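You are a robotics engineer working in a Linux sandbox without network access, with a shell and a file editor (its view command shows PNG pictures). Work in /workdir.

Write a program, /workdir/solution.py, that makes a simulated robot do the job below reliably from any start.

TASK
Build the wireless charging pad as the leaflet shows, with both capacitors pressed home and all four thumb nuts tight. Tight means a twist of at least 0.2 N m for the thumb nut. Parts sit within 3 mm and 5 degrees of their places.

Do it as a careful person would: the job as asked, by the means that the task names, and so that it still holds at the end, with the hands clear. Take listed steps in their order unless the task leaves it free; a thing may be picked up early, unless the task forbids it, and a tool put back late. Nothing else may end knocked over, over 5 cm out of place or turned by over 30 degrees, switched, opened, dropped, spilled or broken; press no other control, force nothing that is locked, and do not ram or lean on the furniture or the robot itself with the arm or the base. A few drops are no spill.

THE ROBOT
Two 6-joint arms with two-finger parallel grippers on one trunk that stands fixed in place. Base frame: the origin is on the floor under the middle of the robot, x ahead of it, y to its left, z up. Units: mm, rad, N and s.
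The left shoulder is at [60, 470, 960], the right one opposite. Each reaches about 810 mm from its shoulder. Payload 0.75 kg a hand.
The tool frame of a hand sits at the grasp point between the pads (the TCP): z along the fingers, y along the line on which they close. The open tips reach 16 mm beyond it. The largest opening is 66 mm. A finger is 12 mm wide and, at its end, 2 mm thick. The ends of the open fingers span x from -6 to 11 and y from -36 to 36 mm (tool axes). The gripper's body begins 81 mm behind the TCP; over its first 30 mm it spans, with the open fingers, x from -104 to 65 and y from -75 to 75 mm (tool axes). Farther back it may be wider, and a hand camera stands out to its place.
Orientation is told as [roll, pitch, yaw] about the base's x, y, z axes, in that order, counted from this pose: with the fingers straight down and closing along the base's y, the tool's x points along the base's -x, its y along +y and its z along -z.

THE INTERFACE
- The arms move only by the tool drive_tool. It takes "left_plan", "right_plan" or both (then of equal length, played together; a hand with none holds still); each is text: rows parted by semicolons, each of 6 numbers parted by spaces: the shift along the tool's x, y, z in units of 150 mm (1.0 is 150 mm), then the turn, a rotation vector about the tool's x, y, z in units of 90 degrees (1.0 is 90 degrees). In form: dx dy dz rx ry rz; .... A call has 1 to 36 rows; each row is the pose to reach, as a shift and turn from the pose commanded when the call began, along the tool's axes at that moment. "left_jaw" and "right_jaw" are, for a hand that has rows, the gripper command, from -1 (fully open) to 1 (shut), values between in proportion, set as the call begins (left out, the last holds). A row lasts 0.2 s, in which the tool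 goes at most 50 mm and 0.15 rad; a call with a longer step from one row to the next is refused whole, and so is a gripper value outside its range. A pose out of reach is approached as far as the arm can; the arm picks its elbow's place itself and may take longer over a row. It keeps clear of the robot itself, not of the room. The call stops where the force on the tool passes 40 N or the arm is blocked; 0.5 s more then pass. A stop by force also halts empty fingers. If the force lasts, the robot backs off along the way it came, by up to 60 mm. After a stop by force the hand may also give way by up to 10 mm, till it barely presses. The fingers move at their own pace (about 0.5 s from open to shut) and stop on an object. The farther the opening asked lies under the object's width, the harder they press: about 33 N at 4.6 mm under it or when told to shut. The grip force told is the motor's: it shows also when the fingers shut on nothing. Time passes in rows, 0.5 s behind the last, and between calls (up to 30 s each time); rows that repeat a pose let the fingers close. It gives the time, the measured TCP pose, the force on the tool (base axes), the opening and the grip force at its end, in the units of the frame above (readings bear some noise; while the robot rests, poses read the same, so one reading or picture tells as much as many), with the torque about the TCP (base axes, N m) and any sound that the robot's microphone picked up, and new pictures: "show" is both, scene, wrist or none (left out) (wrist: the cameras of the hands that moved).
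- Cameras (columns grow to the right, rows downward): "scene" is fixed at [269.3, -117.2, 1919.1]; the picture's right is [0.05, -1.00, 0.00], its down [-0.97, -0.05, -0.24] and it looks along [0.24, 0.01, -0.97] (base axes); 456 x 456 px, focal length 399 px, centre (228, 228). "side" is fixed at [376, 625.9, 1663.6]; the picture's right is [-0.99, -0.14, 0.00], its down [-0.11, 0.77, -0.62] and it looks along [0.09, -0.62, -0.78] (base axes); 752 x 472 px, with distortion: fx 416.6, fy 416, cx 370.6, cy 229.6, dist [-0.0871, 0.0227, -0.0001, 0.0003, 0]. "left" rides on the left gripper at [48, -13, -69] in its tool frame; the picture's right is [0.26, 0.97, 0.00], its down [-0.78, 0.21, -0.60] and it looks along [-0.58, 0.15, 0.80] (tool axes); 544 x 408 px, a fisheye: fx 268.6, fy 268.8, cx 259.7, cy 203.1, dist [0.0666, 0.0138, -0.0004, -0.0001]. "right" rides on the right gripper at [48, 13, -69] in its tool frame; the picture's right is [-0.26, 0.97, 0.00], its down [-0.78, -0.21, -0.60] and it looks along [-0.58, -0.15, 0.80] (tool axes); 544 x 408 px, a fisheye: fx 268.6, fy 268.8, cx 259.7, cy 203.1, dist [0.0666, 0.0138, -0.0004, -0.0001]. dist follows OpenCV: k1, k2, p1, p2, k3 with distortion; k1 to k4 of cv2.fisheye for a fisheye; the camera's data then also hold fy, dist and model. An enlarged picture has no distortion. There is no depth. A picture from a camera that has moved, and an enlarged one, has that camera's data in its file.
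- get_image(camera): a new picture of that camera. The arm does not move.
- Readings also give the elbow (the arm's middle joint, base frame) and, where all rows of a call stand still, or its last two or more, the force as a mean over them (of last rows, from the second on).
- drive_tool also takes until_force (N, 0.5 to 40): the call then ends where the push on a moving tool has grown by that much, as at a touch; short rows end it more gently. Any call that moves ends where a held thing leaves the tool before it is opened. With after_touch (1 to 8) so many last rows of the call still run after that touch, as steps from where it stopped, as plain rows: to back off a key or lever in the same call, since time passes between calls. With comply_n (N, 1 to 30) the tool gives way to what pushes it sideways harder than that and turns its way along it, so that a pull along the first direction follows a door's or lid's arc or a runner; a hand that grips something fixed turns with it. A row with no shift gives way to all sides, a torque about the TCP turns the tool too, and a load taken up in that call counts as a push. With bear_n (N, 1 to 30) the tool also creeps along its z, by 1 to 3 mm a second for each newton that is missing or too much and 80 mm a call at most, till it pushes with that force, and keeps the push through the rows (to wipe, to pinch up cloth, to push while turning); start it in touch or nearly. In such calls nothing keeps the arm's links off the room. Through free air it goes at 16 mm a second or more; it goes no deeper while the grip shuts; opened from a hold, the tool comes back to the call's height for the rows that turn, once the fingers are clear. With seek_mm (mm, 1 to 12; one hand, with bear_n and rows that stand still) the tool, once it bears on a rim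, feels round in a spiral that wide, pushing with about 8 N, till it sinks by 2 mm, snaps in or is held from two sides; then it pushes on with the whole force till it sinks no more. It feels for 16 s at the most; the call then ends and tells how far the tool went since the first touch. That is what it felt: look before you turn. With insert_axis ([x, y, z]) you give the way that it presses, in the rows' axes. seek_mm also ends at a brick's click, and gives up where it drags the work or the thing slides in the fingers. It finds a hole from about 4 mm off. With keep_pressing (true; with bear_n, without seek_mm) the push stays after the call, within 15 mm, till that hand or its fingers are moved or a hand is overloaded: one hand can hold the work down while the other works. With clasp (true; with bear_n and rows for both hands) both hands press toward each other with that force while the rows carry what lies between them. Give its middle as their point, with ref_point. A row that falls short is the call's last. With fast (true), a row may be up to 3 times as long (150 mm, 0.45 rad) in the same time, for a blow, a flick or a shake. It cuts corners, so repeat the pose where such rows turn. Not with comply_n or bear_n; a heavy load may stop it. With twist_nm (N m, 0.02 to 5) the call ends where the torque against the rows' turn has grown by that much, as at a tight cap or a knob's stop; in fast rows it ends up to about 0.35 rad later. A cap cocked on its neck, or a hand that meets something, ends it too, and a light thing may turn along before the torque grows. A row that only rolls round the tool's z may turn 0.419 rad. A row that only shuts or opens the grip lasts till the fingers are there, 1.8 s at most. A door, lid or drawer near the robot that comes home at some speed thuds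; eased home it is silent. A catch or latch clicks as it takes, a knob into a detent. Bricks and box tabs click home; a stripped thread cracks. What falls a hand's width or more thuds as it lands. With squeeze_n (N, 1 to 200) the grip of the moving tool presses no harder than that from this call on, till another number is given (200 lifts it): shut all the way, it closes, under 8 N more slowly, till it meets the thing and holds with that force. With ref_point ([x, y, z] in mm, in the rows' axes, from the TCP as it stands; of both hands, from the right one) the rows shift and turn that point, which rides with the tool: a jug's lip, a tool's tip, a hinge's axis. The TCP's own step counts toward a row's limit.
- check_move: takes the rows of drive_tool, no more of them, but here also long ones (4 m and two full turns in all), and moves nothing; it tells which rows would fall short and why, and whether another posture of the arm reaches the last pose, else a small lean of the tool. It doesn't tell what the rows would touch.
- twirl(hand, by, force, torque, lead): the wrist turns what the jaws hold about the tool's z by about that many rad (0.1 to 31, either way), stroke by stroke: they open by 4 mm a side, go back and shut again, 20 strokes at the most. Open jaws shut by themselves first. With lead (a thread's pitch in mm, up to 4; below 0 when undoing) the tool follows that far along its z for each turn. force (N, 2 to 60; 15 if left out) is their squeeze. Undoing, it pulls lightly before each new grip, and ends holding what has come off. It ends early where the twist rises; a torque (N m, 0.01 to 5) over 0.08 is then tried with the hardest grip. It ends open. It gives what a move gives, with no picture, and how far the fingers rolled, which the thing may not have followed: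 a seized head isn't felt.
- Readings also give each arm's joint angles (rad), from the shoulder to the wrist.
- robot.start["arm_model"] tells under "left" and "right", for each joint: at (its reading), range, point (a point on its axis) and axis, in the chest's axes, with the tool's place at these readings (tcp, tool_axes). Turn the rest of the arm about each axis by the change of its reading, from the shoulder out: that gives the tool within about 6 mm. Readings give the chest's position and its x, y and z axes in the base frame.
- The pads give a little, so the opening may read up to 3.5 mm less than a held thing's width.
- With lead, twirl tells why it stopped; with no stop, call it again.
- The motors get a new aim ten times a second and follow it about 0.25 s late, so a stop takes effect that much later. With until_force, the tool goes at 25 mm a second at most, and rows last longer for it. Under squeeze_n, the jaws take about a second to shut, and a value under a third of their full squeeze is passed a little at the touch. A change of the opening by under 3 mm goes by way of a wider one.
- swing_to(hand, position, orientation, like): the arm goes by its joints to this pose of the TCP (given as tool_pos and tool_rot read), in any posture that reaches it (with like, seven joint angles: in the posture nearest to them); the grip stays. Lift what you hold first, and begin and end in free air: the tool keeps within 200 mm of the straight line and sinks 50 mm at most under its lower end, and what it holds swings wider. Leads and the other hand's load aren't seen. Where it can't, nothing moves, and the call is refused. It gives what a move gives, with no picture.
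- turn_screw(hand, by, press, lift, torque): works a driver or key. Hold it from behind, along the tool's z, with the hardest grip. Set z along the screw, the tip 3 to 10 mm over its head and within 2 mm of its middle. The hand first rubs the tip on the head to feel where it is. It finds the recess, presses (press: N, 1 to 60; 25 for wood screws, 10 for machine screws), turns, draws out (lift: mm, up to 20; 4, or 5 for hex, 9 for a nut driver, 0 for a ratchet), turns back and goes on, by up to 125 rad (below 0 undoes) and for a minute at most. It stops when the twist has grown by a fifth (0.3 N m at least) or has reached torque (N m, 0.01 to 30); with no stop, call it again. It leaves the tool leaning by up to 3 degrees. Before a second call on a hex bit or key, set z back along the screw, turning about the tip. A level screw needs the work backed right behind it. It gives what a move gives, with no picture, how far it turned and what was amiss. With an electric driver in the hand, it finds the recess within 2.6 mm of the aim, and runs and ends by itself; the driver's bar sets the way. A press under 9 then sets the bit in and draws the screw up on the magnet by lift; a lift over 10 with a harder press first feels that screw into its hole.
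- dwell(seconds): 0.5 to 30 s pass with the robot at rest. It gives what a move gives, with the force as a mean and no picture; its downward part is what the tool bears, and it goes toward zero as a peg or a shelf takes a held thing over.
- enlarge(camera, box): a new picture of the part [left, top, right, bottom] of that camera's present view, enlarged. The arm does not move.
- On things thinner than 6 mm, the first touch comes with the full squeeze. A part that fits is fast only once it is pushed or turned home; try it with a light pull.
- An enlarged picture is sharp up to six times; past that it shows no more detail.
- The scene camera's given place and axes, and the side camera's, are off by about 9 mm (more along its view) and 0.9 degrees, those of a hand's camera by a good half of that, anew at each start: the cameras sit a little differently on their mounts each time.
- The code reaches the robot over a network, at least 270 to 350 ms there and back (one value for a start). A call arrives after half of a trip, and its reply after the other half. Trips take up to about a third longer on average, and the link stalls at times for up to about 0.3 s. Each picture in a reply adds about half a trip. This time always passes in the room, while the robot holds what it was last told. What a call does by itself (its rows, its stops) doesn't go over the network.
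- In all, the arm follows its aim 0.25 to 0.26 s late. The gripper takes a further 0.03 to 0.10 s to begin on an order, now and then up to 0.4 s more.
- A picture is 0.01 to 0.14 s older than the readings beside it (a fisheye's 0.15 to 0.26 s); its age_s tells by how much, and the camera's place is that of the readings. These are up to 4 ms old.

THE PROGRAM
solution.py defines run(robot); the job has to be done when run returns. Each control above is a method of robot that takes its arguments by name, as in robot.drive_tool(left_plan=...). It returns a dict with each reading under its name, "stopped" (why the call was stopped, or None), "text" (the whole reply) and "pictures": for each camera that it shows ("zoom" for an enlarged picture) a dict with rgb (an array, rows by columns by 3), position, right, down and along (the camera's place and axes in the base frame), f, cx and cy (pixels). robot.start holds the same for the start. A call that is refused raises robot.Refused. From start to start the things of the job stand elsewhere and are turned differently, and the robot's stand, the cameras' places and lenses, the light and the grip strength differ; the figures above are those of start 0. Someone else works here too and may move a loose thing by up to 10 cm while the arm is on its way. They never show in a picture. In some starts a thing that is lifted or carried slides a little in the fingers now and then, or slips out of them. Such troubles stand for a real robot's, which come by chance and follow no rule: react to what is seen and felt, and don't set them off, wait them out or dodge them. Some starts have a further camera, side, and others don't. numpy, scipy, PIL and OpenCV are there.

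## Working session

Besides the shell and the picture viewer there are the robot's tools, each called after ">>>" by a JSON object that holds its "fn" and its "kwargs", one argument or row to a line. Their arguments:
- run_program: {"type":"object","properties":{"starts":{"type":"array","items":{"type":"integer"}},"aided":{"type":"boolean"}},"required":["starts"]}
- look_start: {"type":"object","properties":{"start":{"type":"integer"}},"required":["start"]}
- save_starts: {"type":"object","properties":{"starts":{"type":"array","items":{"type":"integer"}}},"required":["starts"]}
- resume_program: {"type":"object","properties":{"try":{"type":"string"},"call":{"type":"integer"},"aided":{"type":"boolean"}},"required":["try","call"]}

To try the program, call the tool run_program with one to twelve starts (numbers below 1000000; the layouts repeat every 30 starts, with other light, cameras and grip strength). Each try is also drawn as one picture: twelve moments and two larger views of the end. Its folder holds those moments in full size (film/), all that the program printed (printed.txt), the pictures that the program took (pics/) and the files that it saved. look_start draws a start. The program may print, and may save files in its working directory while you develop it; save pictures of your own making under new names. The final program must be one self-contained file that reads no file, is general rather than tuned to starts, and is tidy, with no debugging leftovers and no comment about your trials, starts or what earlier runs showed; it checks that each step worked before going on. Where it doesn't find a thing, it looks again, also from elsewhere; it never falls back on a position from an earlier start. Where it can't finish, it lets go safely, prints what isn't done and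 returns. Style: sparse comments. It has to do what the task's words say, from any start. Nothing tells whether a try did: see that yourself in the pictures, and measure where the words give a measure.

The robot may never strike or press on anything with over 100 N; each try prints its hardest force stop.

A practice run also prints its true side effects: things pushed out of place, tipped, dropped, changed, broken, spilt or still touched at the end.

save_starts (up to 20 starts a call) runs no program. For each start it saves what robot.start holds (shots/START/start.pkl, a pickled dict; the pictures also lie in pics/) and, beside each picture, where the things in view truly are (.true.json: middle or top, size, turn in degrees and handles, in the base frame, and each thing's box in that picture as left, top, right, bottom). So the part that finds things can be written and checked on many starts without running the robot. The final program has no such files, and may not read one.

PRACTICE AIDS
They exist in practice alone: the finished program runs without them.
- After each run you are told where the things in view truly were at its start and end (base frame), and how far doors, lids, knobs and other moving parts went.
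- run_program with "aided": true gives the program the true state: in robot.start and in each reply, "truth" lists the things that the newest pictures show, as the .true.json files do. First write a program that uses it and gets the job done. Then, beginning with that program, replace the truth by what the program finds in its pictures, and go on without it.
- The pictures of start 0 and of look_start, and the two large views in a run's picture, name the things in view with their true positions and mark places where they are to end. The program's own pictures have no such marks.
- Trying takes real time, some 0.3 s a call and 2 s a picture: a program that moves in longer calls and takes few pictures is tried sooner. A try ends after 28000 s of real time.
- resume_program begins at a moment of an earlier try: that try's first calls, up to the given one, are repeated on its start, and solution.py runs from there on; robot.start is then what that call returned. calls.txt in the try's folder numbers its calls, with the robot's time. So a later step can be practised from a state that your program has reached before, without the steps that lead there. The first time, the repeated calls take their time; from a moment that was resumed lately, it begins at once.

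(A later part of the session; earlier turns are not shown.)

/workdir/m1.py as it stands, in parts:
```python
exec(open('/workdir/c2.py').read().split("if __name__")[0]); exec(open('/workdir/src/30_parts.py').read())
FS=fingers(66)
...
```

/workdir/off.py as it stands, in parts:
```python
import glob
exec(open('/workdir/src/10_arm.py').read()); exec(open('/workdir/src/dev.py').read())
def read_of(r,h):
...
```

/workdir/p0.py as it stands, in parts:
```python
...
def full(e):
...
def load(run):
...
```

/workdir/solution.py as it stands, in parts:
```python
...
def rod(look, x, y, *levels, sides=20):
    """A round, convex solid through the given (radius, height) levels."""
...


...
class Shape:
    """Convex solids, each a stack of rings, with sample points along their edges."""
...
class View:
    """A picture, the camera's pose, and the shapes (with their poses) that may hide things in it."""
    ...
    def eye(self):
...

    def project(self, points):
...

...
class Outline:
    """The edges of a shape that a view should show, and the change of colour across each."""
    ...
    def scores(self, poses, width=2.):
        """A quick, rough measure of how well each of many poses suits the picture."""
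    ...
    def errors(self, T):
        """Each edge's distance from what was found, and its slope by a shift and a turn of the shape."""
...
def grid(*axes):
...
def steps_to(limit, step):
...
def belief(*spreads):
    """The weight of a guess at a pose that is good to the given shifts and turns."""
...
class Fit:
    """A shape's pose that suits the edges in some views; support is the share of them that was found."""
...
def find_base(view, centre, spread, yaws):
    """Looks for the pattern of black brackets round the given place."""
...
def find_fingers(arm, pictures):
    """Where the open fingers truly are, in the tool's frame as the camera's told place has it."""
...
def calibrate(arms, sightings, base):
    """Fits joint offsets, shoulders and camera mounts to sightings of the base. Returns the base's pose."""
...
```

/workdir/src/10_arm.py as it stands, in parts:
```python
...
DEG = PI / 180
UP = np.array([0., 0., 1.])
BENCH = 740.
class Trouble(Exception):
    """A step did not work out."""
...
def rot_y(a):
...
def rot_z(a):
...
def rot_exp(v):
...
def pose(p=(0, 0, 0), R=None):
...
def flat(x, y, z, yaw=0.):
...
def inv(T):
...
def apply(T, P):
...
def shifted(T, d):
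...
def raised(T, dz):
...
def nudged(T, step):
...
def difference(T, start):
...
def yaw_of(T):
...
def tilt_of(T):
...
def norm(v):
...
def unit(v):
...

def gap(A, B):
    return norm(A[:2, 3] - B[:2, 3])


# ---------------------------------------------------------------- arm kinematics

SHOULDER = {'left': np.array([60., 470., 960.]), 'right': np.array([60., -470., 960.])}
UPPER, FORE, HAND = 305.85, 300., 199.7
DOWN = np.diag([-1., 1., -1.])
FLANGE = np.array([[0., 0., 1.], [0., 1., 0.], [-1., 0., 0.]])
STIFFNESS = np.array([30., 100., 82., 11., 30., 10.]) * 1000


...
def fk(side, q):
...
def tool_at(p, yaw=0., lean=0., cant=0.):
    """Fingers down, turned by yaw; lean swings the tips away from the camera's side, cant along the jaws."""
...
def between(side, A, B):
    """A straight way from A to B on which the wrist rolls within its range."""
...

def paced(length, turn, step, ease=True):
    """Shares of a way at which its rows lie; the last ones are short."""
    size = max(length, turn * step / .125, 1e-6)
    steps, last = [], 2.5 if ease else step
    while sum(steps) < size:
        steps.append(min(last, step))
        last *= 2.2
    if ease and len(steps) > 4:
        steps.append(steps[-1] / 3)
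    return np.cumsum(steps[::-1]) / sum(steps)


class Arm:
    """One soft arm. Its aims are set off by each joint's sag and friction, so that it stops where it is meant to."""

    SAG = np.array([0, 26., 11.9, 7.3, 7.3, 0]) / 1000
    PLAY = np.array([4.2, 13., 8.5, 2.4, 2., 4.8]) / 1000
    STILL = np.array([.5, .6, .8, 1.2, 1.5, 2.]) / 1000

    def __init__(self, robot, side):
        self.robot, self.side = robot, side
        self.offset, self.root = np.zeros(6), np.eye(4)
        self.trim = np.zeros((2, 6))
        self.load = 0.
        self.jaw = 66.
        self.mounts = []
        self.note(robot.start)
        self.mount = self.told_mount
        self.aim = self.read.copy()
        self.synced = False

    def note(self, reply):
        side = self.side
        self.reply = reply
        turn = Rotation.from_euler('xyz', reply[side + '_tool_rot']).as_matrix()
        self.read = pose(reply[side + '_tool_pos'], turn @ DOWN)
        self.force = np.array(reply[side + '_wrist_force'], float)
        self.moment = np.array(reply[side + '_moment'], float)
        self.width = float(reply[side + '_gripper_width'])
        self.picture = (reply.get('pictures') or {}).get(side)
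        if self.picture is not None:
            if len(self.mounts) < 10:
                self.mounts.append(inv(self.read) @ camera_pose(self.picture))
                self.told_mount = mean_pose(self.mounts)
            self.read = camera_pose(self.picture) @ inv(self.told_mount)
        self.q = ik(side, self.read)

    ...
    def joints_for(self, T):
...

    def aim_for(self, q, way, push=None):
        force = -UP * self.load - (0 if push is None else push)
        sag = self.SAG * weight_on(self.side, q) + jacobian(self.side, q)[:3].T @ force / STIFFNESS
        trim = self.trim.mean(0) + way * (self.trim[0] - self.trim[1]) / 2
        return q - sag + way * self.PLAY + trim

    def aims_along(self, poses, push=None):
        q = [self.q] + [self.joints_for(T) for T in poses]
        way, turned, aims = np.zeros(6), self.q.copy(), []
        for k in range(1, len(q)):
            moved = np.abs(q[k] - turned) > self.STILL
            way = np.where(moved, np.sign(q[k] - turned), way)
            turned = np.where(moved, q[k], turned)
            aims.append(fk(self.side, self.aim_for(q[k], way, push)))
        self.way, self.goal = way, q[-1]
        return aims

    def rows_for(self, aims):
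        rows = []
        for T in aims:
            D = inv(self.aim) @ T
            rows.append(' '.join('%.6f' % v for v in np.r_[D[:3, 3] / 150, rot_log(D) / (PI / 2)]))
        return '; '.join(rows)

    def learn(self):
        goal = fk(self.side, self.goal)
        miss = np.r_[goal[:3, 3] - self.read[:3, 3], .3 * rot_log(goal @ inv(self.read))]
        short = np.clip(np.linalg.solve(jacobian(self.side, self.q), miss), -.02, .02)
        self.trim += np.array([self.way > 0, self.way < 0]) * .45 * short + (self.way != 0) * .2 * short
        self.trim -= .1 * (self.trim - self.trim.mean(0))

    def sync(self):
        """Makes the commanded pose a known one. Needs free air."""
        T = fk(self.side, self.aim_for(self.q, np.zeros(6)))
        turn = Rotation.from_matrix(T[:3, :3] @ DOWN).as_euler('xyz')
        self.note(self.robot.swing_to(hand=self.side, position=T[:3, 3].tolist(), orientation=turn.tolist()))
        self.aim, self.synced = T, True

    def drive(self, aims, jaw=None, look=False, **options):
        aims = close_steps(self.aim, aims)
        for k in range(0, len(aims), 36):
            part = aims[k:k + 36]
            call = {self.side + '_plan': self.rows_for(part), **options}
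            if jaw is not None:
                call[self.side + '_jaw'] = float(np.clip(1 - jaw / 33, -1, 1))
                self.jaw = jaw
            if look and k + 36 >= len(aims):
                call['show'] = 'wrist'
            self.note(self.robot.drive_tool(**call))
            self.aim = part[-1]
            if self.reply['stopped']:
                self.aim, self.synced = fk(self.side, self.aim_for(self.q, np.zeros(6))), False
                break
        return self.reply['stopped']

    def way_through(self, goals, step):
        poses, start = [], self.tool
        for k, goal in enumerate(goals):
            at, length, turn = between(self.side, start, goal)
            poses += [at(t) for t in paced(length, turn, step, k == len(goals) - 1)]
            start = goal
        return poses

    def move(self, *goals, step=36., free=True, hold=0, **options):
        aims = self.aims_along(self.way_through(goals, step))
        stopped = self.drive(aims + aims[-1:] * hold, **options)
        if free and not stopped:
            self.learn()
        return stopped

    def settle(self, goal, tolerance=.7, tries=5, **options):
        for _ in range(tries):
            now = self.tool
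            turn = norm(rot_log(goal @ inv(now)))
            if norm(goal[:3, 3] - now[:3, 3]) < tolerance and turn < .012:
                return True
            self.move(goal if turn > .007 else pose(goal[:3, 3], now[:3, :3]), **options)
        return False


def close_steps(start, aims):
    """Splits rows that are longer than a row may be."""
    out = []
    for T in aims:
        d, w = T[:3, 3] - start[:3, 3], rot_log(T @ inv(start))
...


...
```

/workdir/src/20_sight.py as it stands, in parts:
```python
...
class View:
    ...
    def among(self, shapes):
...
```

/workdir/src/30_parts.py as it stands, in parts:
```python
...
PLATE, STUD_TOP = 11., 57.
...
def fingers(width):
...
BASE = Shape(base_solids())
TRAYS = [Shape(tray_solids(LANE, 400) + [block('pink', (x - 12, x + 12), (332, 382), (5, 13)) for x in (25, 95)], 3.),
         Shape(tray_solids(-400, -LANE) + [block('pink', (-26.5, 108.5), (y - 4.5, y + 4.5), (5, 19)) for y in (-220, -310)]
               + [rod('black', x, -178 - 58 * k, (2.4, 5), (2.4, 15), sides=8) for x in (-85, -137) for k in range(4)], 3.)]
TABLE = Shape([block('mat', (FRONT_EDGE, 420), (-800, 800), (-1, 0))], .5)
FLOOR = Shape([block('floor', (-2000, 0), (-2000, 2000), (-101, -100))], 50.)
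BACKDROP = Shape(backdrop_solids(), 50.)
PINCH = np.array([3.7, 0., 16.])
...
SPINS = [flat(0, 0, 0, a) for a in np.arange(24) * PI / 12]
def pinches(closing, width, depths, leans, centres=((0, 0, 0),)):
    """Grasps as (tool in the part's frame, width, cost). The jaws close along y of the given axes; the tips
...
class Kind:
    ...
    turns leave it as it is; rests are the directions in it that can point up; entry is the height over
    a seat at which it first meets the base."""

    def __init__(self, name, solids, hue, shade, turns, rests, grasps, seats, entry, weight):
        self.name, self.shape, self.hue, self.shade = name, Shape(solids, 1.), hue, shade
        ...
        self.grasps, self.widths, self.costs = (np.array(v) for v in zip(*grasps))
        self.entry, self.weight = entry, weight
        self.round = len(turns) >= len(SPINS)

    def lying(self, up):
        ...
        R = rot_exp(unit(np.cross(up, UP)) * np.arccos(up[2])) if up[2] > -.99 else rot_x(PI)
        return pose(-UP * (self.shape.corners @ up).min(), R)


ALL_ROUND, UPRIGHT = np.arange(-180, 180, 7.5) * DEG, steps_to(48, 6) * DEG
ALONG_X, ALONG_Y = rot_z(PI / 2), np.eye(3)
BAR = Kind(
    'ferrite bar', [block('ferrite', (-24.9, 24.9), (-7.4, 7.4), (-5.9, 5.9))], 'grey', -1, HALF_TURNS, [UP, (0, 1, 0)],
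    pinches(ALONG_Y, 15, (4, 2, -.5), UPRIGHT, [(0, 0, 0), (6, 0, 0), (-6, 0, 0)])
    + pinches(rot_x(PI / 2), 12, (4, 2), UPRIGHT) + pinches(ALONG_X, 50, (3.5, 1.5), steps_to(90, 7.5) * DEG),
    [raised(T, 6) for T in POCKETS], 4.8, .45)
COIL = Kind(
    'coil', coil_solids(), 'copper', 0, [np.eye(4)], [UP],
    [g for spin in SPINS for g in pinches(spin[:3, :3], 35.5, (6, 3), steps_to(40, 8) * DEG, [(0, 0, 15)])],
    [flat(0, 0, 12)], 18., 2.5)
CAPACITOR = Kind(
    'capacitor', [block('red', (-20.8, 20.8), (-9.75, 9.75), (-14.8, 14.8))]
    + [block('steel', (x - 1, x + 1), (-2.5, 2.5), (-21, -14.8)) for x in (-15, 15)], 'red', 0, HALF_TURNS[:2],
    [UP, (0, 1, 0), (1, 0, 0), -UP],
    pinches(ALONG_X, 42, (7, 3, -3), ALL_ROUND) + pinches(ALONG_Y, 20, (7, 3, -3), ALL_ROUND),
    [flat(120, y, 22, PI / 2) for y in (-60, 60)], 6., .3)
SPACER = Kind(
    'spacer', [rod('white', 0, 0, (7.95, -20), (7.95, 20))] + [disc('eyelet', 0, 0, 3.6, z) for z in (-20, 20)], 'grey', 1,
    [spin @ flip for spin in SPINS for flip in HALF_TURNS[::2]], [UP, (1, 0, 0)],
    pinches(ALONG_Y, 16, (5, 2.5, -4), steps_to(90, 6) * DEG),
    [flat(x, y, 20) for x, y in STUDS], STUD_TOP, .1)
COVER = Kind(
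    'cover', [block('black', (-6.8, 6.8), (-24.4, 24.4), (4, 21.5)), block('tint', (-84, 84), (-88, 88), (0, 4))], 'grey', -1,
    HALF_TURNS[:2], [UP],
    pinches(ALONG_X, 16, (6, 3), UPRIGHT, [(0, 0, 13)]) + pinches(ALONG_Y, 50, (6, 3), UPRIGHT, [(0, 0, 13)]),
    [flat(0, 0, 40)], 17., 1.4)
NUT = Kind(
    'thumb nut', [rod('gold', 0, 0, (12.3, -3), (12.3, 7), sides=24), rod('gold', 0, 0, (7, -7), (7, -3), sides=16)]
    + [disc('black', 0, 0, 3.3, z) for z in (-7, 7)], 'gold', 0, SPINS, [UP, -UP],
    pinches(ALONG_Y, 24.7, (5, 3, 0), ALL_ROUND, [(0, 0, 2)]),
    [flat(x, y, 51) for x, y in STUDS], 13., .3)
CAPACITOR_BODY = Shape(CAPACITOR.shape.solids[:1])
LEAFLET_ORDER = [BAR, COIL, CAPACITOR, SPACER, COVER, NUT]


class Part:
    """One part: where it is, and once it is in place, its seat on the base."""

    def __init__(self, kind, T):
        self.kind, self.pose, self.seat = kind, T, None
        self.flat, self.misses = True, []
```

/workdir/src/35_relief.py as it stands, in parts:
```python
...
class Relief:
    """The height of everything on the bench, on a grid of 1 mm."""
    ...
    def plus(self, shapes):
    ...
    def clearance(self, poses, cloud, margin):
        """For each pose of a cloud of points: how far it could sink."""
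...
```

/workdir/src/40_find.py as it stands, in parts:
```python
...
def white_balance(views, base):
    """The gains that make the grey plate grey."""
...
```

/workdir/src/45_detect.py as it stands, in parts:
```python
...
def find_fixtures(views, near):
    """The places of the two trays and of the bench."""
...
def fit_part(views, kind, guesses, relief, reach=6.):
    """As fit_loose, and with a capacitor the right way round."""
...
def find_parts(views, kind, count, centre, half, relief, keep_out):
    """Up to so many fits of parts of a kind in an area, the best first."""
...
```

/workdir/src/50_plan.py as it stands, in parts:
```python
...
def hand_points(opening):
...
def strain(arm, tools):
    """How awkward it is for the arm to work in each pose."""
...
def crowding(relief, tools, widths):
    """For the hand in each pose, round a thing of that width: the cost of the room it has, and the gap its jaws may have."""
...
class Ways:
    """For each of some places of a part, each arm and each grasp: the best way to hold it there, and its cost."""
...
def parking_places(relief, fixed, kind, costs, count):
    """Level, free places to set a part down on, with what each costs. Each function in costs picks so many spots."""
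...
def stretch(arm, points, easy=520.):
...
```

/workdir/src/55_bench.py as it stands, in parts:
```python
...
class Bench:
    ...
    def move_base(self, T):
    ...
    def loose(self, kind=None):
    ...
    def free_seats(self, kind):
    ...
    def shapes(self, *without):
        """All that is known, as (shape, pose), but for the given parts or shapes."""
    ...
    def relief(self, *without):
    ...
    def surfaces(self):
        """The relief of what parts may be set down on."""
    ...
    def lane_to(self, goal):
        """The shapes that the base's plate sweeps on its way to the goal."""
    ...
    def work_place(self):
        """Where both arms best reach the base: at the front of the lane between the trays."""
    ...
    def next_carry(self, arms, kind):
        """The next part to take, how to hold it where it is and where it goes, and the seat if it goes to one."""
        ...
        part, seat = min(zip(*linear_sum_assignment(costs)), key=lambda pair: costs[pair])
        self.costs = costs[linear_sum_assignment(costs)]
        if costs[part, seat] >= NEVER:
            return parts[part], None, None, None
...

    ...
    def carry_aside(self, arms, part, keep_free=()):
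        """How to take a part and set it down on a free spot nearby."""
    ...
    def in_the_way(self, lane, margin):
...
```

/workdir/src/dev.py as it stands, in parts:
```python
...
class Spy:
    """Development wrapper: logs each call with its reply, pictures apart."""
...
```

```bash
cd /workdir; python3 - <<'E'
import re
p='src/10_arm.py'; s=open(p).read()
s=s.replace('''def gap(A, B):
    return norm(A[:2, 3] - B[:2, 3])
''','''def gap(A, B):
    return norm(A[:2, 3] - B[:2, 3])


def alike(A, B, shift, turn):
    miss = difference(A, B)
    return norm(miss[:3]) < shift and norm(miss[3:]) < turn


def about(point, R):
    return pose(point - R @ point, R)
''')
a=s.index('def paced('); b=s.index('class Arm:')
s=s[:a]+'''def way(side, A, B, step):
    """The poses of the rows from A to B; the last rows are short."""
    at, length, turn = between(side, A, B)
    steps, last = [], 2.5
    while sum(steps) < max(length, turn * step / .125, 1e-6):
        steps.append(min(last, step))
        last *= 2.2
    if len(steps) > 4:
        steps.append(steps[-1] / 3)
    return [at(t) for t in np.cumsum(steps[::-1]) / sum(steps)]


def within_reach(side, T):
    wrist = T[:3, 3] - HAND * T[:3, 2] - SHOULDER[side]
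    return shifted(T, -unit(wrist) * max(norm(wrist) - 594, 0))


'''+s[b:]
s=s.replace('''        self.load = 0.
        self.jaw = 66.
        self.mounts = []
''','''        self.load, self.gain, self.mounts = 0., np.ones(3), []
''').replace('''        self.aim = self.read.copy()
        self.synced = False
''','''        self.aim, self.synced, self.parked = self.read.copy(), False, False
''')
s=s.replace('''        self.force = np.array(reply[side + '_wrist_force'], float)
        self.moment = np.array(reply[side + '_moment'], float)
''','')
s=s.replace('''def aim_for(self, q, way, push=None):
        force = -UP * self.load - (0 if push is None else push)
''','''def aim_for(self, q, sense=0., push=0.):
        force = -UP * self.load - push
''').replace("self.trim.mean(0) + way *","self.trim.mean(0) + sense *").replace("q - sag + way * self.PLAY","q - sag + sense * self.PLAY")
a=s.index('    def aims_along('); b=s.index('    def rows_for(')
s=s[:a]+'''    def aims_along(self, poses, push=0.):
        sense, turned, aims = np.zeros(6), self.q, []
        for q in self.joints_for(np.array(poses)):
            moved = np.abs(q - turned) > self.STILL
            sense, turned = np.where(moved, np.sign(q - turned), sense), np.where(moved, q, turned)
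            aims.append(fk(self.side, self.aim_for(q, sense, push)))
        self.sense, self.goal = sense, q
        return aims

'''+s[b:]
s=s.replace("self.way > 0, self.way < 0","self.sense > 0, self.sense < 0").replace("(self.way != 0)","(self.sense != 0)").replace("self.aim_for(self.q, np.zeros(6))","self.aim_for(self.q)")
a=s.index('    def drive('); b=s.index('def close_steps(')
s=s[:a]+'''    def drive(self, aims, jaw=None, look=False, **options):
        aims, self.parked = close_steps(self.aim, aims + aims[-1:] * 2 * look), False
        for k in range(0, len(aims), 36):
            rows = aims[k:k + 36]
            call = {self.side + '_plan': self.rows_for(rows), **options}
            if jaw is not None:
                call[self.side + '_jaw'] = float(np.clip(1 - jaw / 33, -1, 1))
            if look and k + 36 >= len(aims):
                call['show'] = 'wrist'
            self.note(self.robot.drive_tool(**call))
            self.aim = rows[-1]
            if self.reply['stopped']:
                self.aim, self.synced = self.read.copy(), False
                raise Trouble('the %s arm was stopped: %s' % (self.side, self.reply['stopped']))

    def follow(self, poses, **options):
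        """A move through free air."""
        aims = self.aims_along(poses)
        self.drive(aims + aims[-1:] * (not options.get('look')), **options)
        if self.synced:
            self.learn()

    def move(self, goal, step=30., **options):
        self.follow(way(self.side, self.tool, goal, step), **options)

    def press(self, goal, push=0., step=6., **options):
        """A move that may meet something."""
        aims = self.aims_along(way(self.side, self.tool, goal, step), push)
        self.drive(aims + aims[-1:], **options)

    def relax(self):
        self.drive([fk(self.side, self.aim_for(self.q))])

    def set_jaws(self, opening, **options):
        self.drive([self.aim] * 4, jaw=opening, **options)

    def settle(self, goal, tolerance, tries):
        for _ in range(tries):
            now = self.tool
            if alike(goal, now, tolerance, .012):
                break
            self.move(pose(goal[:3, 3], now[:3, :3]) if alike(goal, now, np.inf, .007) else goal, 8.)


'''+s[b:]
open(p,'w').write(s)

p='src/30_parts.py'; s=open(p).read()
s=s.replace('''a seat at which it first meets the base."""

    def __init__(self, name, solids, hue, shade, turns, rests, grasps, seats, entry, weight):''','''a seat at which it first meets the base, and stop that to which it slides freely."""

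    def __init__(self, name, solids, hue, shade, turns, rests, grasps, seats, entry, stop, weight):''').replace("self.entry, self.weight = entry, weight","self.entry, self.stop, self.weight = entry, stop, weight")
s=s.replace("POCKETS], 4.8, .45)","POCKETS], 4.8, 0., .45)").replace("18., 2.5)","18., 0., 2.5)").replace("6., .3)","6., 2., .3)").replace("STUD_TOP, .1)","STUD_TOP, 0., .1)").replace("17., 1.4)","17., 0., 1.4)").replace("13., .3)","13., 7., .3)")
s=s.replace('''        return pose(-UP * (self.shape.corners @ up).min(), R)
''','''        return pose(-UP * (self.shape.corners @ up).min(), R)

    def nearest(self, T, like):
        """Of the poses in which it is the same as in T, the one nearest to another."""
        T = max(T @ self.turns, key=lambda P: np.sum(P[:3, :3] * like[:3, :3]))
        return T @ flat(0, 0, 0, yaw_of(inv(T) @ like)) if self.round else T
''')
s=s.replace('''LEAFLET_ORDER = [BAR, COIL, CAPACITOR, SPACER, COVER, NUT]
''','''LEAFLET_ORDER = [BAR, COIL, CAPACITOR, SPACER, COVER, NUT]
POST_GRASPS = np.array([T for spin in SPINS for T, _, _ in pinches(spin[:3, :3], 20, (6,), UPRIGHT, [(0, 0, 16)])])
''')
open(p,'w').write(s)

p='src/55_bench.py'; s=open(p).read()
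s=s.replace("        self.costs = costs[linear_sum_assignment(costs)]\n","        log('routes', kind.name, costs[linear_sum_assignment(costs)])\n")
open(p,'w').write(s)
E
cat > src/60_job.py <<'E'


# ---------------------------------------------------------------- moving about and looking

HEADROOM, TALLEST = 18., 50.
SURVEY = [(-190, 30), (-160, 230), (-30, 230), (120, 250), (140, 440), (-10, 440), (-160, 440)]
ROUND_THE_BASE = [(0, .45, 0, 260), (-.9, 0, 0, 220), (-.5, .3, -.25, 230), (0, 0, 0, 190), (.7, .3, .25, 230), (1.3, 0, 0, 260)]


def outward(arm):
    return np.sign(SHOULDER[arm.side][1])


def bearing(arm, point):
    x, y = point[:2] - SHOULDER[arm.side][:2]
    return np.arctan2(y, x)


def looking_at(arm, point, distance, turn=0., lean=0., cant=0., high=.33):
    """A pose from which the hand's camera sees the point, so high over the picture's middle."""
    heading = bearing(arm, point)
    for extra in np.arange(0, .7, .05):
        T = pose(R=rot_exp(rot_z(heading) @ (0, -extra, 0))) @ tool_at((0, 0, 0), heading + turn, lean, cant)
        T = shifted(T, point - apply(T @ arm.mount, unit(np.array([0, -high, 1])) * distance))
        if arm.joints_for(T)[2] > .6:
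            break
    return within_reach(arm.side, T)


def view_from(arm):
    view = View(arm.picture, arm.tool @ arm.mount, [(fingers(arm.width), arm.tool)], arm.gain)
    view.arm, view.joints = arm, arm.q
    return view


def corrected(view):
    """The view as the arm's latest calibration has it."""
    arm, view = view.arm, copy.copy(view)
    tool = arm.root @ fk(arm.side, view.joints + arm.offset)
    view.camera, view.others, view.gain = tool @ arm.mount, [(view.others[0][0], tool)], np.float32(arm.gain)
    return view


def level_base(T):
    return flat(*T[:2, 3], BENCH + PLATE, yaw_of(T))


def roughly(view, shape, T, steps):
    """Of the pose nudged by each of some steps, the one that suits the view best."""
    outline, poses = Outline(view, shape, T, 120, True), [nudged(T, step) for step in steps]
    return poses[outline.scores(poses, 3.).argmax()] if len(outline) > 8 else T


def level_steps(shift, step, turn):
    return np.insert(grid(steps_to(shift, step), steps_to(shift, step), steps_to(turn, 4) * DEG), [2, 2, 2], 0, 1)


class Scout:
    """Takes the hands over the bench, and finds out what is on it."""

    def __init__(self, robot):
        self.robot, self.bench = robot, Bench()
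        self.arms = [Arm(robot, side) for side in SHOULDER]

    def fly(self, arm, goal, grip=None, **options):
        """Goes up, over everything and down."""
        side, cloud = arm.side, hand_points(66.)
        if grip:
            cloud = np.vstack([cloud, apply(grip.held, grip.part.kind.shape.points[::3])])
        poses = np.array([arm.tool] + way(side, arm.tool, goal, 34.))
        room = (cloud @ poses[:, 2, :3].T + poses[:, 2, 3]).min(0) - BENCH - TALLEST
        if self.bench.fixtures:
            room = np.minimum(room, self.bench.relief(grip and grip.part).clearance(poses, cloud, 12))
        rows = np.arange(len(poses))
        heights = (poses[:, 2, 3] + np.maximum(HEADROOM - room, 0) - 12 * np.abs(rows[:, None] - rows)).max(1)
        over = [within_reach(side, raised(T, z - T[2, 3])) for T, z in zip(poses, heights)]
        arm.follow(way(side, arm.tool, over[0], 30.) + over[1:] + way(side, over[-1], goal, 20.), **options)

    def park(self, arm):
        if not arm.parked:
            self.fly(arm, tool_at((300, 450 * outward(arm), 1000)))
            arm.parked = True

    def visit(self, arm, goal, grip=None, **options):
        """Goes to the goal and takes a picture."""
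        for other in self.arms:
            if other is not arm:
                self.park(other)
        self.fly(arm, goal, grip, look=True, **options)
        return view_from(arm)

    def look_from(self, arm, T):
        if self.bench.fixtures:
            T = within_reach(arm.side, raised(T, max(25 - self.bench.relief().clearance([T], hand_points(66.), 15)[0], 0)))
        return self.visit(arm, T, jaw=66.)

    def survey(self, arm, centre, scatter=0.):
        views = []
        for x, y in SURVEY + np.random.normal(0, scatter, (len(SURVEY), 2)):
            point = np.array([centre[0] + x, centre[1] + y * outward(arm), BENCH + PLATE])
            views.append(self.look_from(arm, looking_at(arm, point, 310, -bearing(arm, point) - .25 * outward(arm), high=.5)))
        return views

    def sight_base(self, arm):
        """Finds the fingers and the bare base from high up."""
        for x, y in [(490, 0), (520, 60), (520, -60), (440, 0)]:
            self.look_from(arm, looking_at(arm, np.array([x, y, BENCH]), 370, .5 * outward(arm)))
            arm.fingers = find_fingers(arm, [arm.picture, self.robot.start['pictures'][arm.side]])
            arm.mount = inv(arm.fingers.pose) @ arm.told_mount
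            view = view_from(arm)
            fit = find_base(view, (x, y), 200, np.arange(0, 360, 4) * DEG)
            log('first sight', arm.side, 'fingers', arm.fingers.support, fit and fit.support)
            if fit:
                return view, fit
        raise Trouble('the base was not found')

    def get_bearings(self):
        """Learns the arms' errors from the base and the trays, and finds all the parts."""
        bench, sightings, views, base = self.bench, [], [], None
        for count, arm in enumerate(self.arms, 1):
            view, fit = self.sight_base(arm)
            sightings.append((arm, view, BASE, fit))
            base = calibrate(self.arms[:count], sightings, {BASE: level_base(fit.pose) if base is None else base})[BASE]
            for turn, lean, cant, distance in ROUND_THE_BASE:
                view = self.look_from(arm, looking_at(arm, apply(base, (10, 0, 0)), distance, turn * outward(arm), lean, cant * outward(arm)))
                fit = find_base(view, base[:2, 3], 40, yaw_of(base) + steps_to(6, 3) * DEG)
                log('sight', fit and fit.support, fit and difference(fit.pose, base) * K)
                if fit:
                    sightings.append((arm, view, BASE, fit))
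                    base = calibrate(self.arms[:count], sightings, {BASE: base})[BASE]
            own = [corrected(view).among([(BASE, base)]) for seer, view, _, _ in sightings if seer is arm]
            if len(own) < 6:
                raise Trouble('the base did not stay where it was')
            arm.gain = white_balance(own, base)
            views += self.survey(arm, apply(base, (24, 0, 0)))
        views = [corrected(view).among([(BASE, base)]) for view in views]
        fixtures = find_fixtures(views, base[:2, 3])
        for view in views:
            tray = min(TRAYS, key=lambda tray: norm(apply(fixtures[tray], tray.balls[0, :3]) - view.eye))
            fit = Fit([view.among([(TABLE, fixtures[TABLE])])], tray, fixtures[tray], belief(20, 20, 20, .1, .1, .1), 6.)
            if fit.support > .4 and fit.count > 120:
                sightings.append((view.arm, view, tray, fit))
        fixtures.update(calibrate(self.arms, sightings, {BASE: base, **{tray: fixtures[tray] for tray in TRAYS}}))
        bench.base, bench.fixtures = fixtures.pop(BASE), {**fixtures, BACKDROP: fixtures[TABLE]}
        views = [corrected(view) for view in views]
        for kind in (COIL, COVER, CAPACITOR, NUT, SPACER, BAR):
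            self.detect(views, kind, fixtures[TABLE][:2, 3], (260, 600))

    def detect(self, views, kind, centre, half):
        """Adds the missing parts of a kind that the views show in an area."""
        bench = self.bench
        missing = len(kind.seats) - sum(part.kind is kind for part in bench.parts)
        keep_out = Relief(bench.fixtures[TABLE][:3, 3]).plus([(BACKDROP, bench.fixtures[BACKDROP])])
        views = [view.among(bench.shapes()) for view in views]
        fits = find_parts(views, kind, missing, centre, half, bench.relief(BACKDROP, *bench.loose()), keep_out) if missing else []
        log('found', kind.name, *['%.2f/%.2f %s' % (fit.support, fit.merit, where(fit.pose)) for fit in fits])
        [snap('found', fit) for fit in fits]  # dev
        bench.parts += [Part(kind, fit.pose, fit.flat) for fit in fits]
        return bool(fits)

    def search(self, kind):
        table = self.bench.fixtures[TABLE][:2, 3]
        self.detect([view for arm in self.arms for view in self.survey(arm, table, 25.)], kind, table, (260, 600))

    def look_round(self, point):
        arm = min(self.arms, key=lambda arm: norm(point - SHOULDER[arm.side]))
        return [self.look_from(arm, looking_at(arm, point, 260, turn, high=.4)) for turn in (-.8, 0, .8)]

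    def find_again(self, part):
        """Looks round the place at which a part was last known."""
        self.bench.parts.remove(part)
        point = np.r_[part.pose[:2, 3], BENCH + PLATE]
        self.detect(self.look_round(point), part.kind, point, 140)

    def refit(self, part, views):
        """Brings a loose part's pose up to date from close by. False if it isn't there."""
        kind, bench = part.kind, self.bench
        views = [view.among(bench.shapes(part)) for view in views]
        guesses = [part.pose, roughly(views[0], kind.shape, part.pose, level_steps(9, 1.5, 0 if kind.round and part.pose[2, 2] > .9 else 12))]
        fit = fit_part(views, kind, guesses, bench.relief(part, BACKDROP))
        log('refit', kind.name, '%.2f' % fit.support, fit.count, fit.flat, difference(kind.nearest(fit.pose, part.pose), part.pose) * K)
        snap('refit', fit)
        if fit.support > .5:
            part.pose, part.flat = fit.pose, fit.flat
        return fit.support > .5

    def fit_base(self, view, *without):
        """The base as the view shows it, or None."""
        bench = self.bench
        view, prior = view.among(bench.shapes(BASE, COVER_OF(bench), *without)), belief(2, 2, 1, .005, .005, .02)
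        fit = Fit([view], BASE, bench.base, prior, 6.)
        if fit.support < .6:
            start = roughly(view, BASE, bench.base, level_steps(15, 1.5, 8))
            fit = max(fit, Fit([view], BASE, start, prior, 6.), key=lambda fit: fit.support)
        log('base %.2f' % fit.support, fit.count, difference(fit.pose, bench.base) * K)
        snap('base', fit)
        if fit.support < .4:
            raise Trouble('the base is not where it was')
        bench.move_base(level_base(fit.pose))
        return fit.pose


def COVER_OF(bench):
    return next((part for part in bench.parts if part.kind is COVER), None)
E
cat > src/70_work.py <<'E'


# ---------------------------------------------------------------- the job

LOOK_HEIGHT = 45.


class Grip:
    """A part in a hand, with its pose in the tool's frame."""

    def __init__(self, arm, part, held, width):
        self.arm, self.part, self.held, self.width = arm, part, held, width

    def tool_for(self, T):
        return T @ inv(self.held)


def off_the_part(tool, distance):
    """The tool drawn up in the plane of its fingers."""
    return shifted(tool, distance * unit(UP - tool[:3, 1] * tool[2, 1]))


class Job(Scout):
    def __init__(self, robot):
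        super().__init__(robot)
        self.grip = None

    def close_on(self, arm, tool, width, opening):
        arm.move(off_the_part(tool, 22), jaw=opening)
        arm.move(tool, 8.)
        arm.settle(tool, 1., 2)
        arrived = arm.tool
        arm.set_jaws(0., squeeze_n=200)
        log('shut', arm.width, 'of', width, difference(arrived, tool) * K, 'q2 %.2f' % arm.q[2])
        if not -3.2 < arm.width - width < 1.5:
            raise Trouble('the jaws did not close on what was meant')
        return arrived

    def let_go(self, arm, opening):
        arm.relax()
        arm.load, self.grip = 0., None
        arm.set_jaws(opening)
        arm.move(within_reach(arm.side, off_the_part(arm.tool, 60)), 15., look=True)
        return view_from(arm)

    def approach(self, part, hold):
        """Looks at a part from over its grasp. False if the grasp has to be planned anew."""
        arm, before = hold.arm, part.pose
        over = within_reach(arm.side, raised(hold.tool, LOOK_HEIGHT))
        views = [] if part.flat else [self.look_from(arm, looking_at(arm, before[:3, 3], 170, .8 * outward(arm)))]
        if not self.refit(part, [self.visit(arm, over, jaw=66.)] + views):
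            self.find_again(part)
            return False
        after = part.kind.nearest(part.pose, before)
        hold.part, hold.tool = (after @ inv(before) @ T for T in (hold.part, hold.tool))
        return alike(after, before, 3., .1)

    def take(self, part, hold):
        arm = hold.arm
        part.misses.append(hold.tool)
        arrived = self.close_on(arm, hold.tool, hold.width, hold.opening)
        part.misses.pop()
        held = inv(hold.tool) @ hold.part
        held[[0, 2], 3] = (inv(arrived) @ hold.part)[[0, 2], 3]
        self.grip, arm.load = Grip(arm, part, held, hold.width), part.kind.weight
        arm.move(within_reach(arm.side, raised(arm.tool, LOOK_HEIGHT)), 15., look=True)
        self.fit_held()

    def fit_held(self):
        """Sees how the part sits in the hand."""
        grip = self.grip
        arm, part, kind = grip.arm, grip.part, grip.part.kind
        tool, view = arm.tool, view_from(arm).among(self.bench.shapes(part))
        part.pose = guess = tool @ grip.held
        if arm.width < grip.width - 6:
            raise Trouble('a %s slipped out of the hand' % kind.name)
        axes, spin = np.kron(np.eye(2), tool[:3, :3]), np.r_[0, 0, 0, guess[:3, 2]] * .06 * (kind.round or kind is COIL)
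        prior = np.linalg.inv(axes @ np.diag([1.5, .4, 1.5, .012, .06, .012]) ** 2 @ axes.T + np.outer(spin, spin))
        fit = Fit([view], kind.shape, guess, prior, 6., doubtful=True)
        if fit.support < .7:
            slips = [difference(tool @ shifted(about(PINCH - 4 * UP, rot_y(a * DEG)), (x, 0, z)) @ grip.held, guess)
                     for x, z, a in grid(steps_to(7.5, 1.5), steps_to(7.5, 1.5), steps_to(24, 3))]
            other = Fit([view], kind.shape, roughly(view, kind.shape, guess, slips), prior, 5., doubtful=True)
            fit = other if other.support > fit.support + .1 else fit
        log('held %.2f' % fit.support, fit.count, difference(inv(tool) @ fit.pose, grip.held) * K, 'w %.1f' % arm.width)
        snap('held', fit)
        if fit.support > .35:
            part.pose, grip.held = fit.pose, inv(tool) @ fit.pose
        return view

    def hold_at(self, places, prices=0.):
        """The best way to bring the held part to one of some places, or None."""
        grip = self.grip
        ways = Ways([grip.arm], self.bench.relief(grip.part), grip.part.kind, places, inv(grip.held)[None], np.array([grip.width]))
        costs = ways.cost[:, 0, 0] + prices
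        return ways.hold(costs.argmin(), 0, 0) if costs.min(initial=NEVER) < NEVER else None

    def set_down(self, hold):
        grip = self.grip
        arm, part = grip.arm, grip.part
        self.visit(arm, raised(grip.tool_for(hold.part), 12), grip)
        self.fit_held()
        goal = grip.tool_for(hold.part)
        arm.settle(raised(goal, 4), 1.5, 2)
        arm.press(raised(goal, -1.))
        arm.press(raised(goal, -1.), -1.5 * UP)
        log('down', difference(arm.tool, goal) * K)
        part.pose, part.flat, part.misses = arm.tool @ grip.held, True, []
        if not self.refit(part, [self.let_go(arm, hold.opening)]):
            self.find_again(part)

    def set_aside(self):
        """Sets the held part down wherever there is room."""
        arm, part = self.grip.arm, self.grip.part
        spots = [lambda p: stretch(arm, p, 450.) + np.linalg.norm(p - part.pose[:3, 3], axis=1) / 250]
        hold = self.hold_at(*parking_places(self.bench.relief(part), self.bench.surfaces(), part.kind, spots, 6))
        if hold is None:
            raise Trouble('there is no room for a %s' % part.kind.name)
        self.set_down(hold)

    def line_up(self, seat):
        """Brings the held part just over its seat; gives the tool's pose for the part in it."""
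        grip = self.grip
        arm, entry = grip.arm, grip.part.kind.entry
        for _ in range(4):
            view = view_from(arm)
            self.fit_held()
            goal = grip.tool_for(self.fit_base(view) @ seat)
            if alike(arm.tool, raised(goal, entry + 5), 3., .04):
                break
            arm.move(raised(goal, entry + 5), look=True)
        arm.settle(raised(goal, entry + 2), .5, 6)
        log('lined up', difference(arm.tool, raised(goal, entry + 2)) * K, 'q2 %.2f' % arm.q[2])
        return goal

    def lower(self, goal):
        """Lowers the held part, with a light push where it rubs. False if it lands on something."""
        arm, kind = self.grip.arm, self.grip.part.kind
        for height in sorted({max(kind.entry - 9, kind.stop), kind.stop}, reverse=True):
            for push in (0., 2., 4.):
                arm.press(raised(goal, height - .5), -push * UP, 5. if arm.tool[2, 3] - goal[2, 3] < height + 20 else 12.)
                short = arm.tool[2, 3] - goal[2, 3] - height
                log('lower', height, push, difference(arm.tool, goal) * K)
                if short < (3. if height > kind.stop else .8):
                    break
            if short > (5. if height > kind.stop else 2.):
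                return False
        return True

    def press_home(self, goal):
        arm = self.grip.arm
        for push in (4, 6, 8, 10, 12):
            if 'snap' in str(arm.reply.get('heard')):
                break
            arm.press(goal, -push * UP)
            log('press', push, difference(arm.tool, goal) * K, arm.reply.get('heard'))

    def seat(self, hold, seat):
        """Puts the held part in its seat and looks whether it is."""
        grip, bench = self.grip, self.bench
        arm, part, kind = grip.arm, grip.part, grip.part.kind
        turned = seat @ kind.nearest(np.eye(4), inv(bench.base @ seat) @ hold.part)
        self.visit(arm, raised(grip.tool_for(bench.base @ turned), kind.entry + 5), grip)
        for _ in range(6):
            goal = self.line_up(turned)
            if self.lower(goal):
                break
            arm.press(raised(arm.tool, 1.))
            arm.move(raised(goal, kind.entry + 5), 10., look=True)
        else:
            return self.set_aside()
        if kind is CAPACITOR:
            self.press_home(goal)
        part.pose = arm.tool @ grip.held
        self.inspect(part, seat, self.let_go(arm, hold.opening))

    def inspect(self, part, seat, view):
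        """Counts the part as in its seat if the view shows it there."""
        bench, kind = self.bench, part.kind
        place = self.fit_base(view) @ seat
        fit = Fit([view.among(bench.shapes(part))], kind.shape, kind.nearest(place, part.pose), belief(2, 2, 3, .06, .06, .06), 6., doubtful=True)
        miss = difference(fit.pose, kind.nearest(place, fit.pose))
        log('inspect', kind.name, '%.2f' % fit.support, fit.count, miss * K)
        snap('inspect', fit)
        if fit.support > .45 and norm(miss[:2]) < 2 and miss[2] < 1.8 + (kind is NUT) * kind.stop and norm(miss[3:]) < (.1 if kind.round else .06):
            part.seat, part.pose = seat, bench.base @ seat
        elif not self.refit(part, [view]):
            self.find_again(part)

    def carry(self, part, take, leave, seat=None):
        log('carry', part.kind.name, show(take), '->', show(leave), 'seat' if seat is not None else 'stop')
        if not self.approach(part, take):
            return
        self.take(part, take)
        if not alike(self.grip.tool_for(leave.part), leave.tool, 3., .07):
            leave = self.hold_at([leave.part])
        if leave is None:
            self.set_aside()
        elif seat is None:
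            self.set_down(leave)
        else:
            self.seat(leave, seat)

    def make_room(self, part):
        """Moves the nearest neighbour of a part that can't be taken."""
        bench = self.bench
        if not self.refit(part, self.look_round(part.pose[:3, 3])):
            return self.find_again(part)
        if bench.next_carry(self.arms, part.kind)[1] is None:
            for other in sorted(bench.loose(), key=lambda other: gap(other.pose, part.pose))[1:4]:
                take, leave = bench.carry_aside(self.arms, other, [(Shape([rod('unknown', 0, 0, (120, 0), (120, 30))], 100.), flat(*part.pose[:2, 3], BENCH))])
                if take:
                    return self.carry(other, take, leave)

    def recover(self):
        """After a mishap: empties the hand and lifts it."""
        for arm in self.arms:
            grip = self.grip if self.grip and self.grip.arm is arm else None
            holding = grip and arm.width > grip.width - 6
            if grip and not holding:
                self.grip, arm.load = None, 0.
            if not arm.parked:
                if not holding:
                    arm.set_jaws(min(arm.width + 10, 66.))
                arm.move(within_reach(arm.side, raised(arm.tool, 70)), 15.)
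            if not arm.synced:
                arm.sync()
            if holding:
                self.set_aside()
            elif grip:
                grip.part.pose = arm.tool @ grip.held
                self.find_again(grip.part)

    def persist(self, done, step, tries, what):
        """Repeats a step until its work is done."""
        shaken = False
        for _ in range(tries):
            try:
                if shaken:
                    self.recover()
                    shaken = False
                if done():
                    return
                checkpoint(self)
                step()
            except (Trouble, self.robot.Refused) as trouble:
                log('TROUBLE', trouble)
                shaken = True
        if shaken or not done():
            raise Trouble(what)

    def clear_lane(self, goal):
        bench = self.bench
        lane = bench.lane_to(goal)
        for part in bench.in_the_way(lane, 6):
            take, leave = bench.carry_aside(self.arms, part, lane)
            if take:
                return self.carry(part, take, leave)
        self.make_room(part)

    def slide_base(self, goal):
        """Slides the base over the bench by its post, or by the cover's handle once that is fast."""
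        bench = self.bench
        cover = next((part for part in bench.parts if part.kind is COVER and part.seat is not None), None)
        grasps, width = (cover.seat @ COVER.grasps[COVER.widths < 20], 16.) if cover else (POST_GRASPS, 20.)
        room, _ = crowding(bench.relief(), bench.base @ grasps, np.full(len(grasps), width + 10))
        costs = np.array([room + strain(arm, bench.base @ grasps) + strain(arm, goal @ grasps) for arm in self.arms])
        which, best = np.unravel_index(costs.argmin(), costs.shape)
        arm, grasp = self.arms[which], grasps[best]
        log('slide', arm.side, costs.min(), difference(goal, bench.base) * K)
        if costs.min() >= NEVER:
            raise Trouble('the base is out of reach')
        base = self.fit_base(self.visit(arm, raised(bench.base @ grasp, LOOK_HEIGHT), jaw=66.))
        start = self.close_on(arm, base @ grasp, width, width + 16)
        held, shift = inv(start) @ base, difference(goal, bench.base)
        count, lead = int(norm(shift[:3]) / 30) + 2, np.zeros(6)
        for k in [*range(1, count + 1), count]:
            place = nudged(base, shift * k / count) @ inv(held)
            arm.press(nudged(place, lead), 3 * unit(shift[:3]), 8.)
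            lead = np.clip(lead + difference(place, arm.tool) * (.8, .8, 0, 0, 0, .5), -40, 40)
            log('sliding', difference(arm.tool, place) * K, lead * K)
            bench.move_base(level_base(arm.tool @ held))
        self.fit_base(self.let_go(arm, width + 16))

    def mount_next(self, kind):
        bench = self.bench
        if not bench.loose(kind):
            return self.search(kind)
        part, take, leave, seat = bench.next_carry(self.arms, kind)
        if take is None:
            self.make_room(part)
        else:
            self.carry(part, take, leave, seat)

    def build(self):
        bench = self.bench
        if not bench.fixtures:  # dev
            self.persist(lambda: all(arm.synced for arm in self.arms), lambda: [arm.sync() for arm in self.arms], 3, 'the arms do not move')
        self.persist(lambda: bench.fixtures, self.get_bearings, 4, 'the base and the trays were not found')
        goal = bench.work_place()
        if not any(part.seat is not None for part in bench.parts):  # dev
            self.persist(lambda: not bench.in_the_way(bench.lane_to(goal), 6), lambda: self.clear_lane(goal), 20, 'there is no room for the base')
            self.persist(lambda: alike(bench.base, goal, 9., .08), lambda: self.slide_base(goal), 5, 'the base could not be drawn within reach')
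        for kind in LEAFLET_ORDER:
            self.persist(lambda: not bench.free_seats(kind), lambda: self.mount_next(kind), 10 + 6 * len(kind.seats), 'not every %s is in place' % kind.name)
            if kind is LAST:  # dev
                break  # dev


def run(robot):
    job = resume(robot) or Job(Spy(robot))
    watch(job)
    try:
        job.build()
    except Trouble as trouble:
        print('Not done: %s.' % trouble)
    checkpoint(job)
    for arm in job.arms:
        job.park(arm)
    log('END')
E
python3 - <<'E'
p='/workdir/src/30_parts.py'; s=open(p).read()
s=s.replace('''    def __init__(self, kind, T):
        self.kind, self.pose, self.seat = kind, T, None
        self.flat, self.misses = True, []''','''    def __init__(self, kind, T, lies_flat=True):
        self.kind, self.pose, self.flat = kind, T, lies_flat
        self.seat, self.misses = None, []''')
open(p,'w').write(s)
E
cat >> src/dev.py <<'E'


K = np.array([1, 1, 1, 57.3, 57.3, 57.3]); JOB = None; OUT = None; RESUME = None; LAST = None
def watch(job):
    global JOB, OUT
    JOB = job; OUT = open('out.txt', 'w', buffering=1); os.makedirs('snaps', exist_ok=True)
def fmt(v):
    if isinstance(v, np.ndarray): return '[' + ' '.join('%.1f' % x for x in v.ravel()) + ']'
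    return '%.2f' % v if isinstance(v, float) else str(v)
def log(*a):
    if JOB: print('%d t%.0f' % (JOB.robot.n, max(x.reply['time'] for x in JOB.arms)), *map(fmt, a), file=OUT)
def where(T): return '(%.0f,%.0f,%.0f t%.0f)' % (*T[:3, 3], tilt_of(T) / DEG)
def show(h):
    return '%s%s w%.0f l%.0f q%.2f g%.0f' % (h.arm.side[0], where(h.part), h.width, np.arccos(-h.tool[2, 2]) / DEG, h.arm.joints_for(h.tool)[2], (h.opening - h.width) / 2)
def snap(name, fit):
    if not JOB or not fit.outlines: return
    o = fit.outlines[0]; v = o.view; im = np.uint8(255 * (np.clip(v.rgb * v.gain, 0, 255) / 255.) ** .8)[:, :, ::-1]
    im = cv2.resize(im, None, fx=2, fy=2, interpolation=cv2.INTER_CUBIC); px = v.project(apply(fit.pose, o.points)); e, _ = o.errors(fit.pose)
    for p, m, x in zip(px, o.merit, e):
        cv2.circle(im, tuple(np.round(((p + .5) * 2 - .5) * 8).astype(int)), 6, (0, 255, 0) if m > 0 and abs(x) < .8 else (0, 200, 255) if m > 0 else (255, 0, 255), -1, cv2.LINE_AA, 3)
    if name != 'base':
        c = (px.min(0) + px.max(0)); h = max(int((px.max(0) - px.min(0)).max()) + 30, 90); im = cv2.getRectSubPix(im, (2 * h, 2 * h), tuple(map(float, c)))
    JOB.snaps = getattr(JOB, 'snaps', 0) + 1
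    cv2.imwrite('snaps/%04d_%s_%d.jpg' % (JOB.robot.n, name, JOB.snaps), im, [1, 88])
class Pk(pickle.Pickler):
    def persistent_id(s, o):
        if isinstance(o, Spy): return 'robot'
        if isinstance(o, (Shape, Kind)):
            for k, v in NAMED().items():
                if v is o: return k
class Uk(pickle.Unpickler):
    def persistent_load(s, k): return s.robot if k == 'robot' else NAMED()[k]
def NAMED():
    return {'BASE': BASE, 'T0': TRAYS[0], 'T1': TRAYS[1], 'TABLE': TABLE, 'FLOOR': FLOOR, 'BACKDROP': BACKDROP, **{k.name: k for k in LEAFLET_ORDER}}
def state_of(job):
    arms = [{k: v for k, v in a.__dict__.items() if k not in ('robot', 'reply', 'picture', 'fingers')} for a in job.arms]
    return dict(arms=arms, base=job.bench.base, fixtures=job.bench.fixtures, parts=[p.__dict__ for p in job.bench.parts], n=job.robot.n,
                extra={k: v for k, v in job.__dict__.items() if k not in ('robot', 'arms', 'bench', 'grip')})
def checkpoint(job):
    with open('snaps/state%04d.pkl' % job.robot.n, 'wb') as f: Pk(f).dump(state_of(job))
    log('CHECKPOINT')
def restore(job, path):
    u = Uk(open(path, 'rb')); u.robot = job.robot; s = u.load()
    for a, d in zip(job.arms, s['arms']): a.__dict__.update(d)
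    job.bench.base, job.bench.fixtures = s['base'], s['fixtures']; job.bench.parts = []; job.__dict__.update(s['extra'])
    for d in s['parts']: p = Part(None, None); p.__dict__.update(d); job.bench.parts.append(p)
    job.robot.n = s['n']; return job
def resume(robot):
    if RESUME and robot.start['time'] > 0: return restore(Job(Spy(robot)), RESUME)
E
cat > build.sh <<'E'
#!/bin/bash
# dev build: build.sh ['extra python line' | file ...]
cd /workdir; cat src/[1-9]*.py src/dev.py > solution.py
for x in "$@"; do if [ -f "$x" ]; then cat "$x"; else echo "$x"; fi >> solution.py; done
python3 -m py_compile solution.py
E
./build.sh 'LAST=BAR'; python3 -c "import pyflakes"
```

```text
Traceback (most recent call last):
  File "<string>", line 1, in <module>
    import pyflakes
ModuleNotFoundError: No module named 'pyflakes'
```

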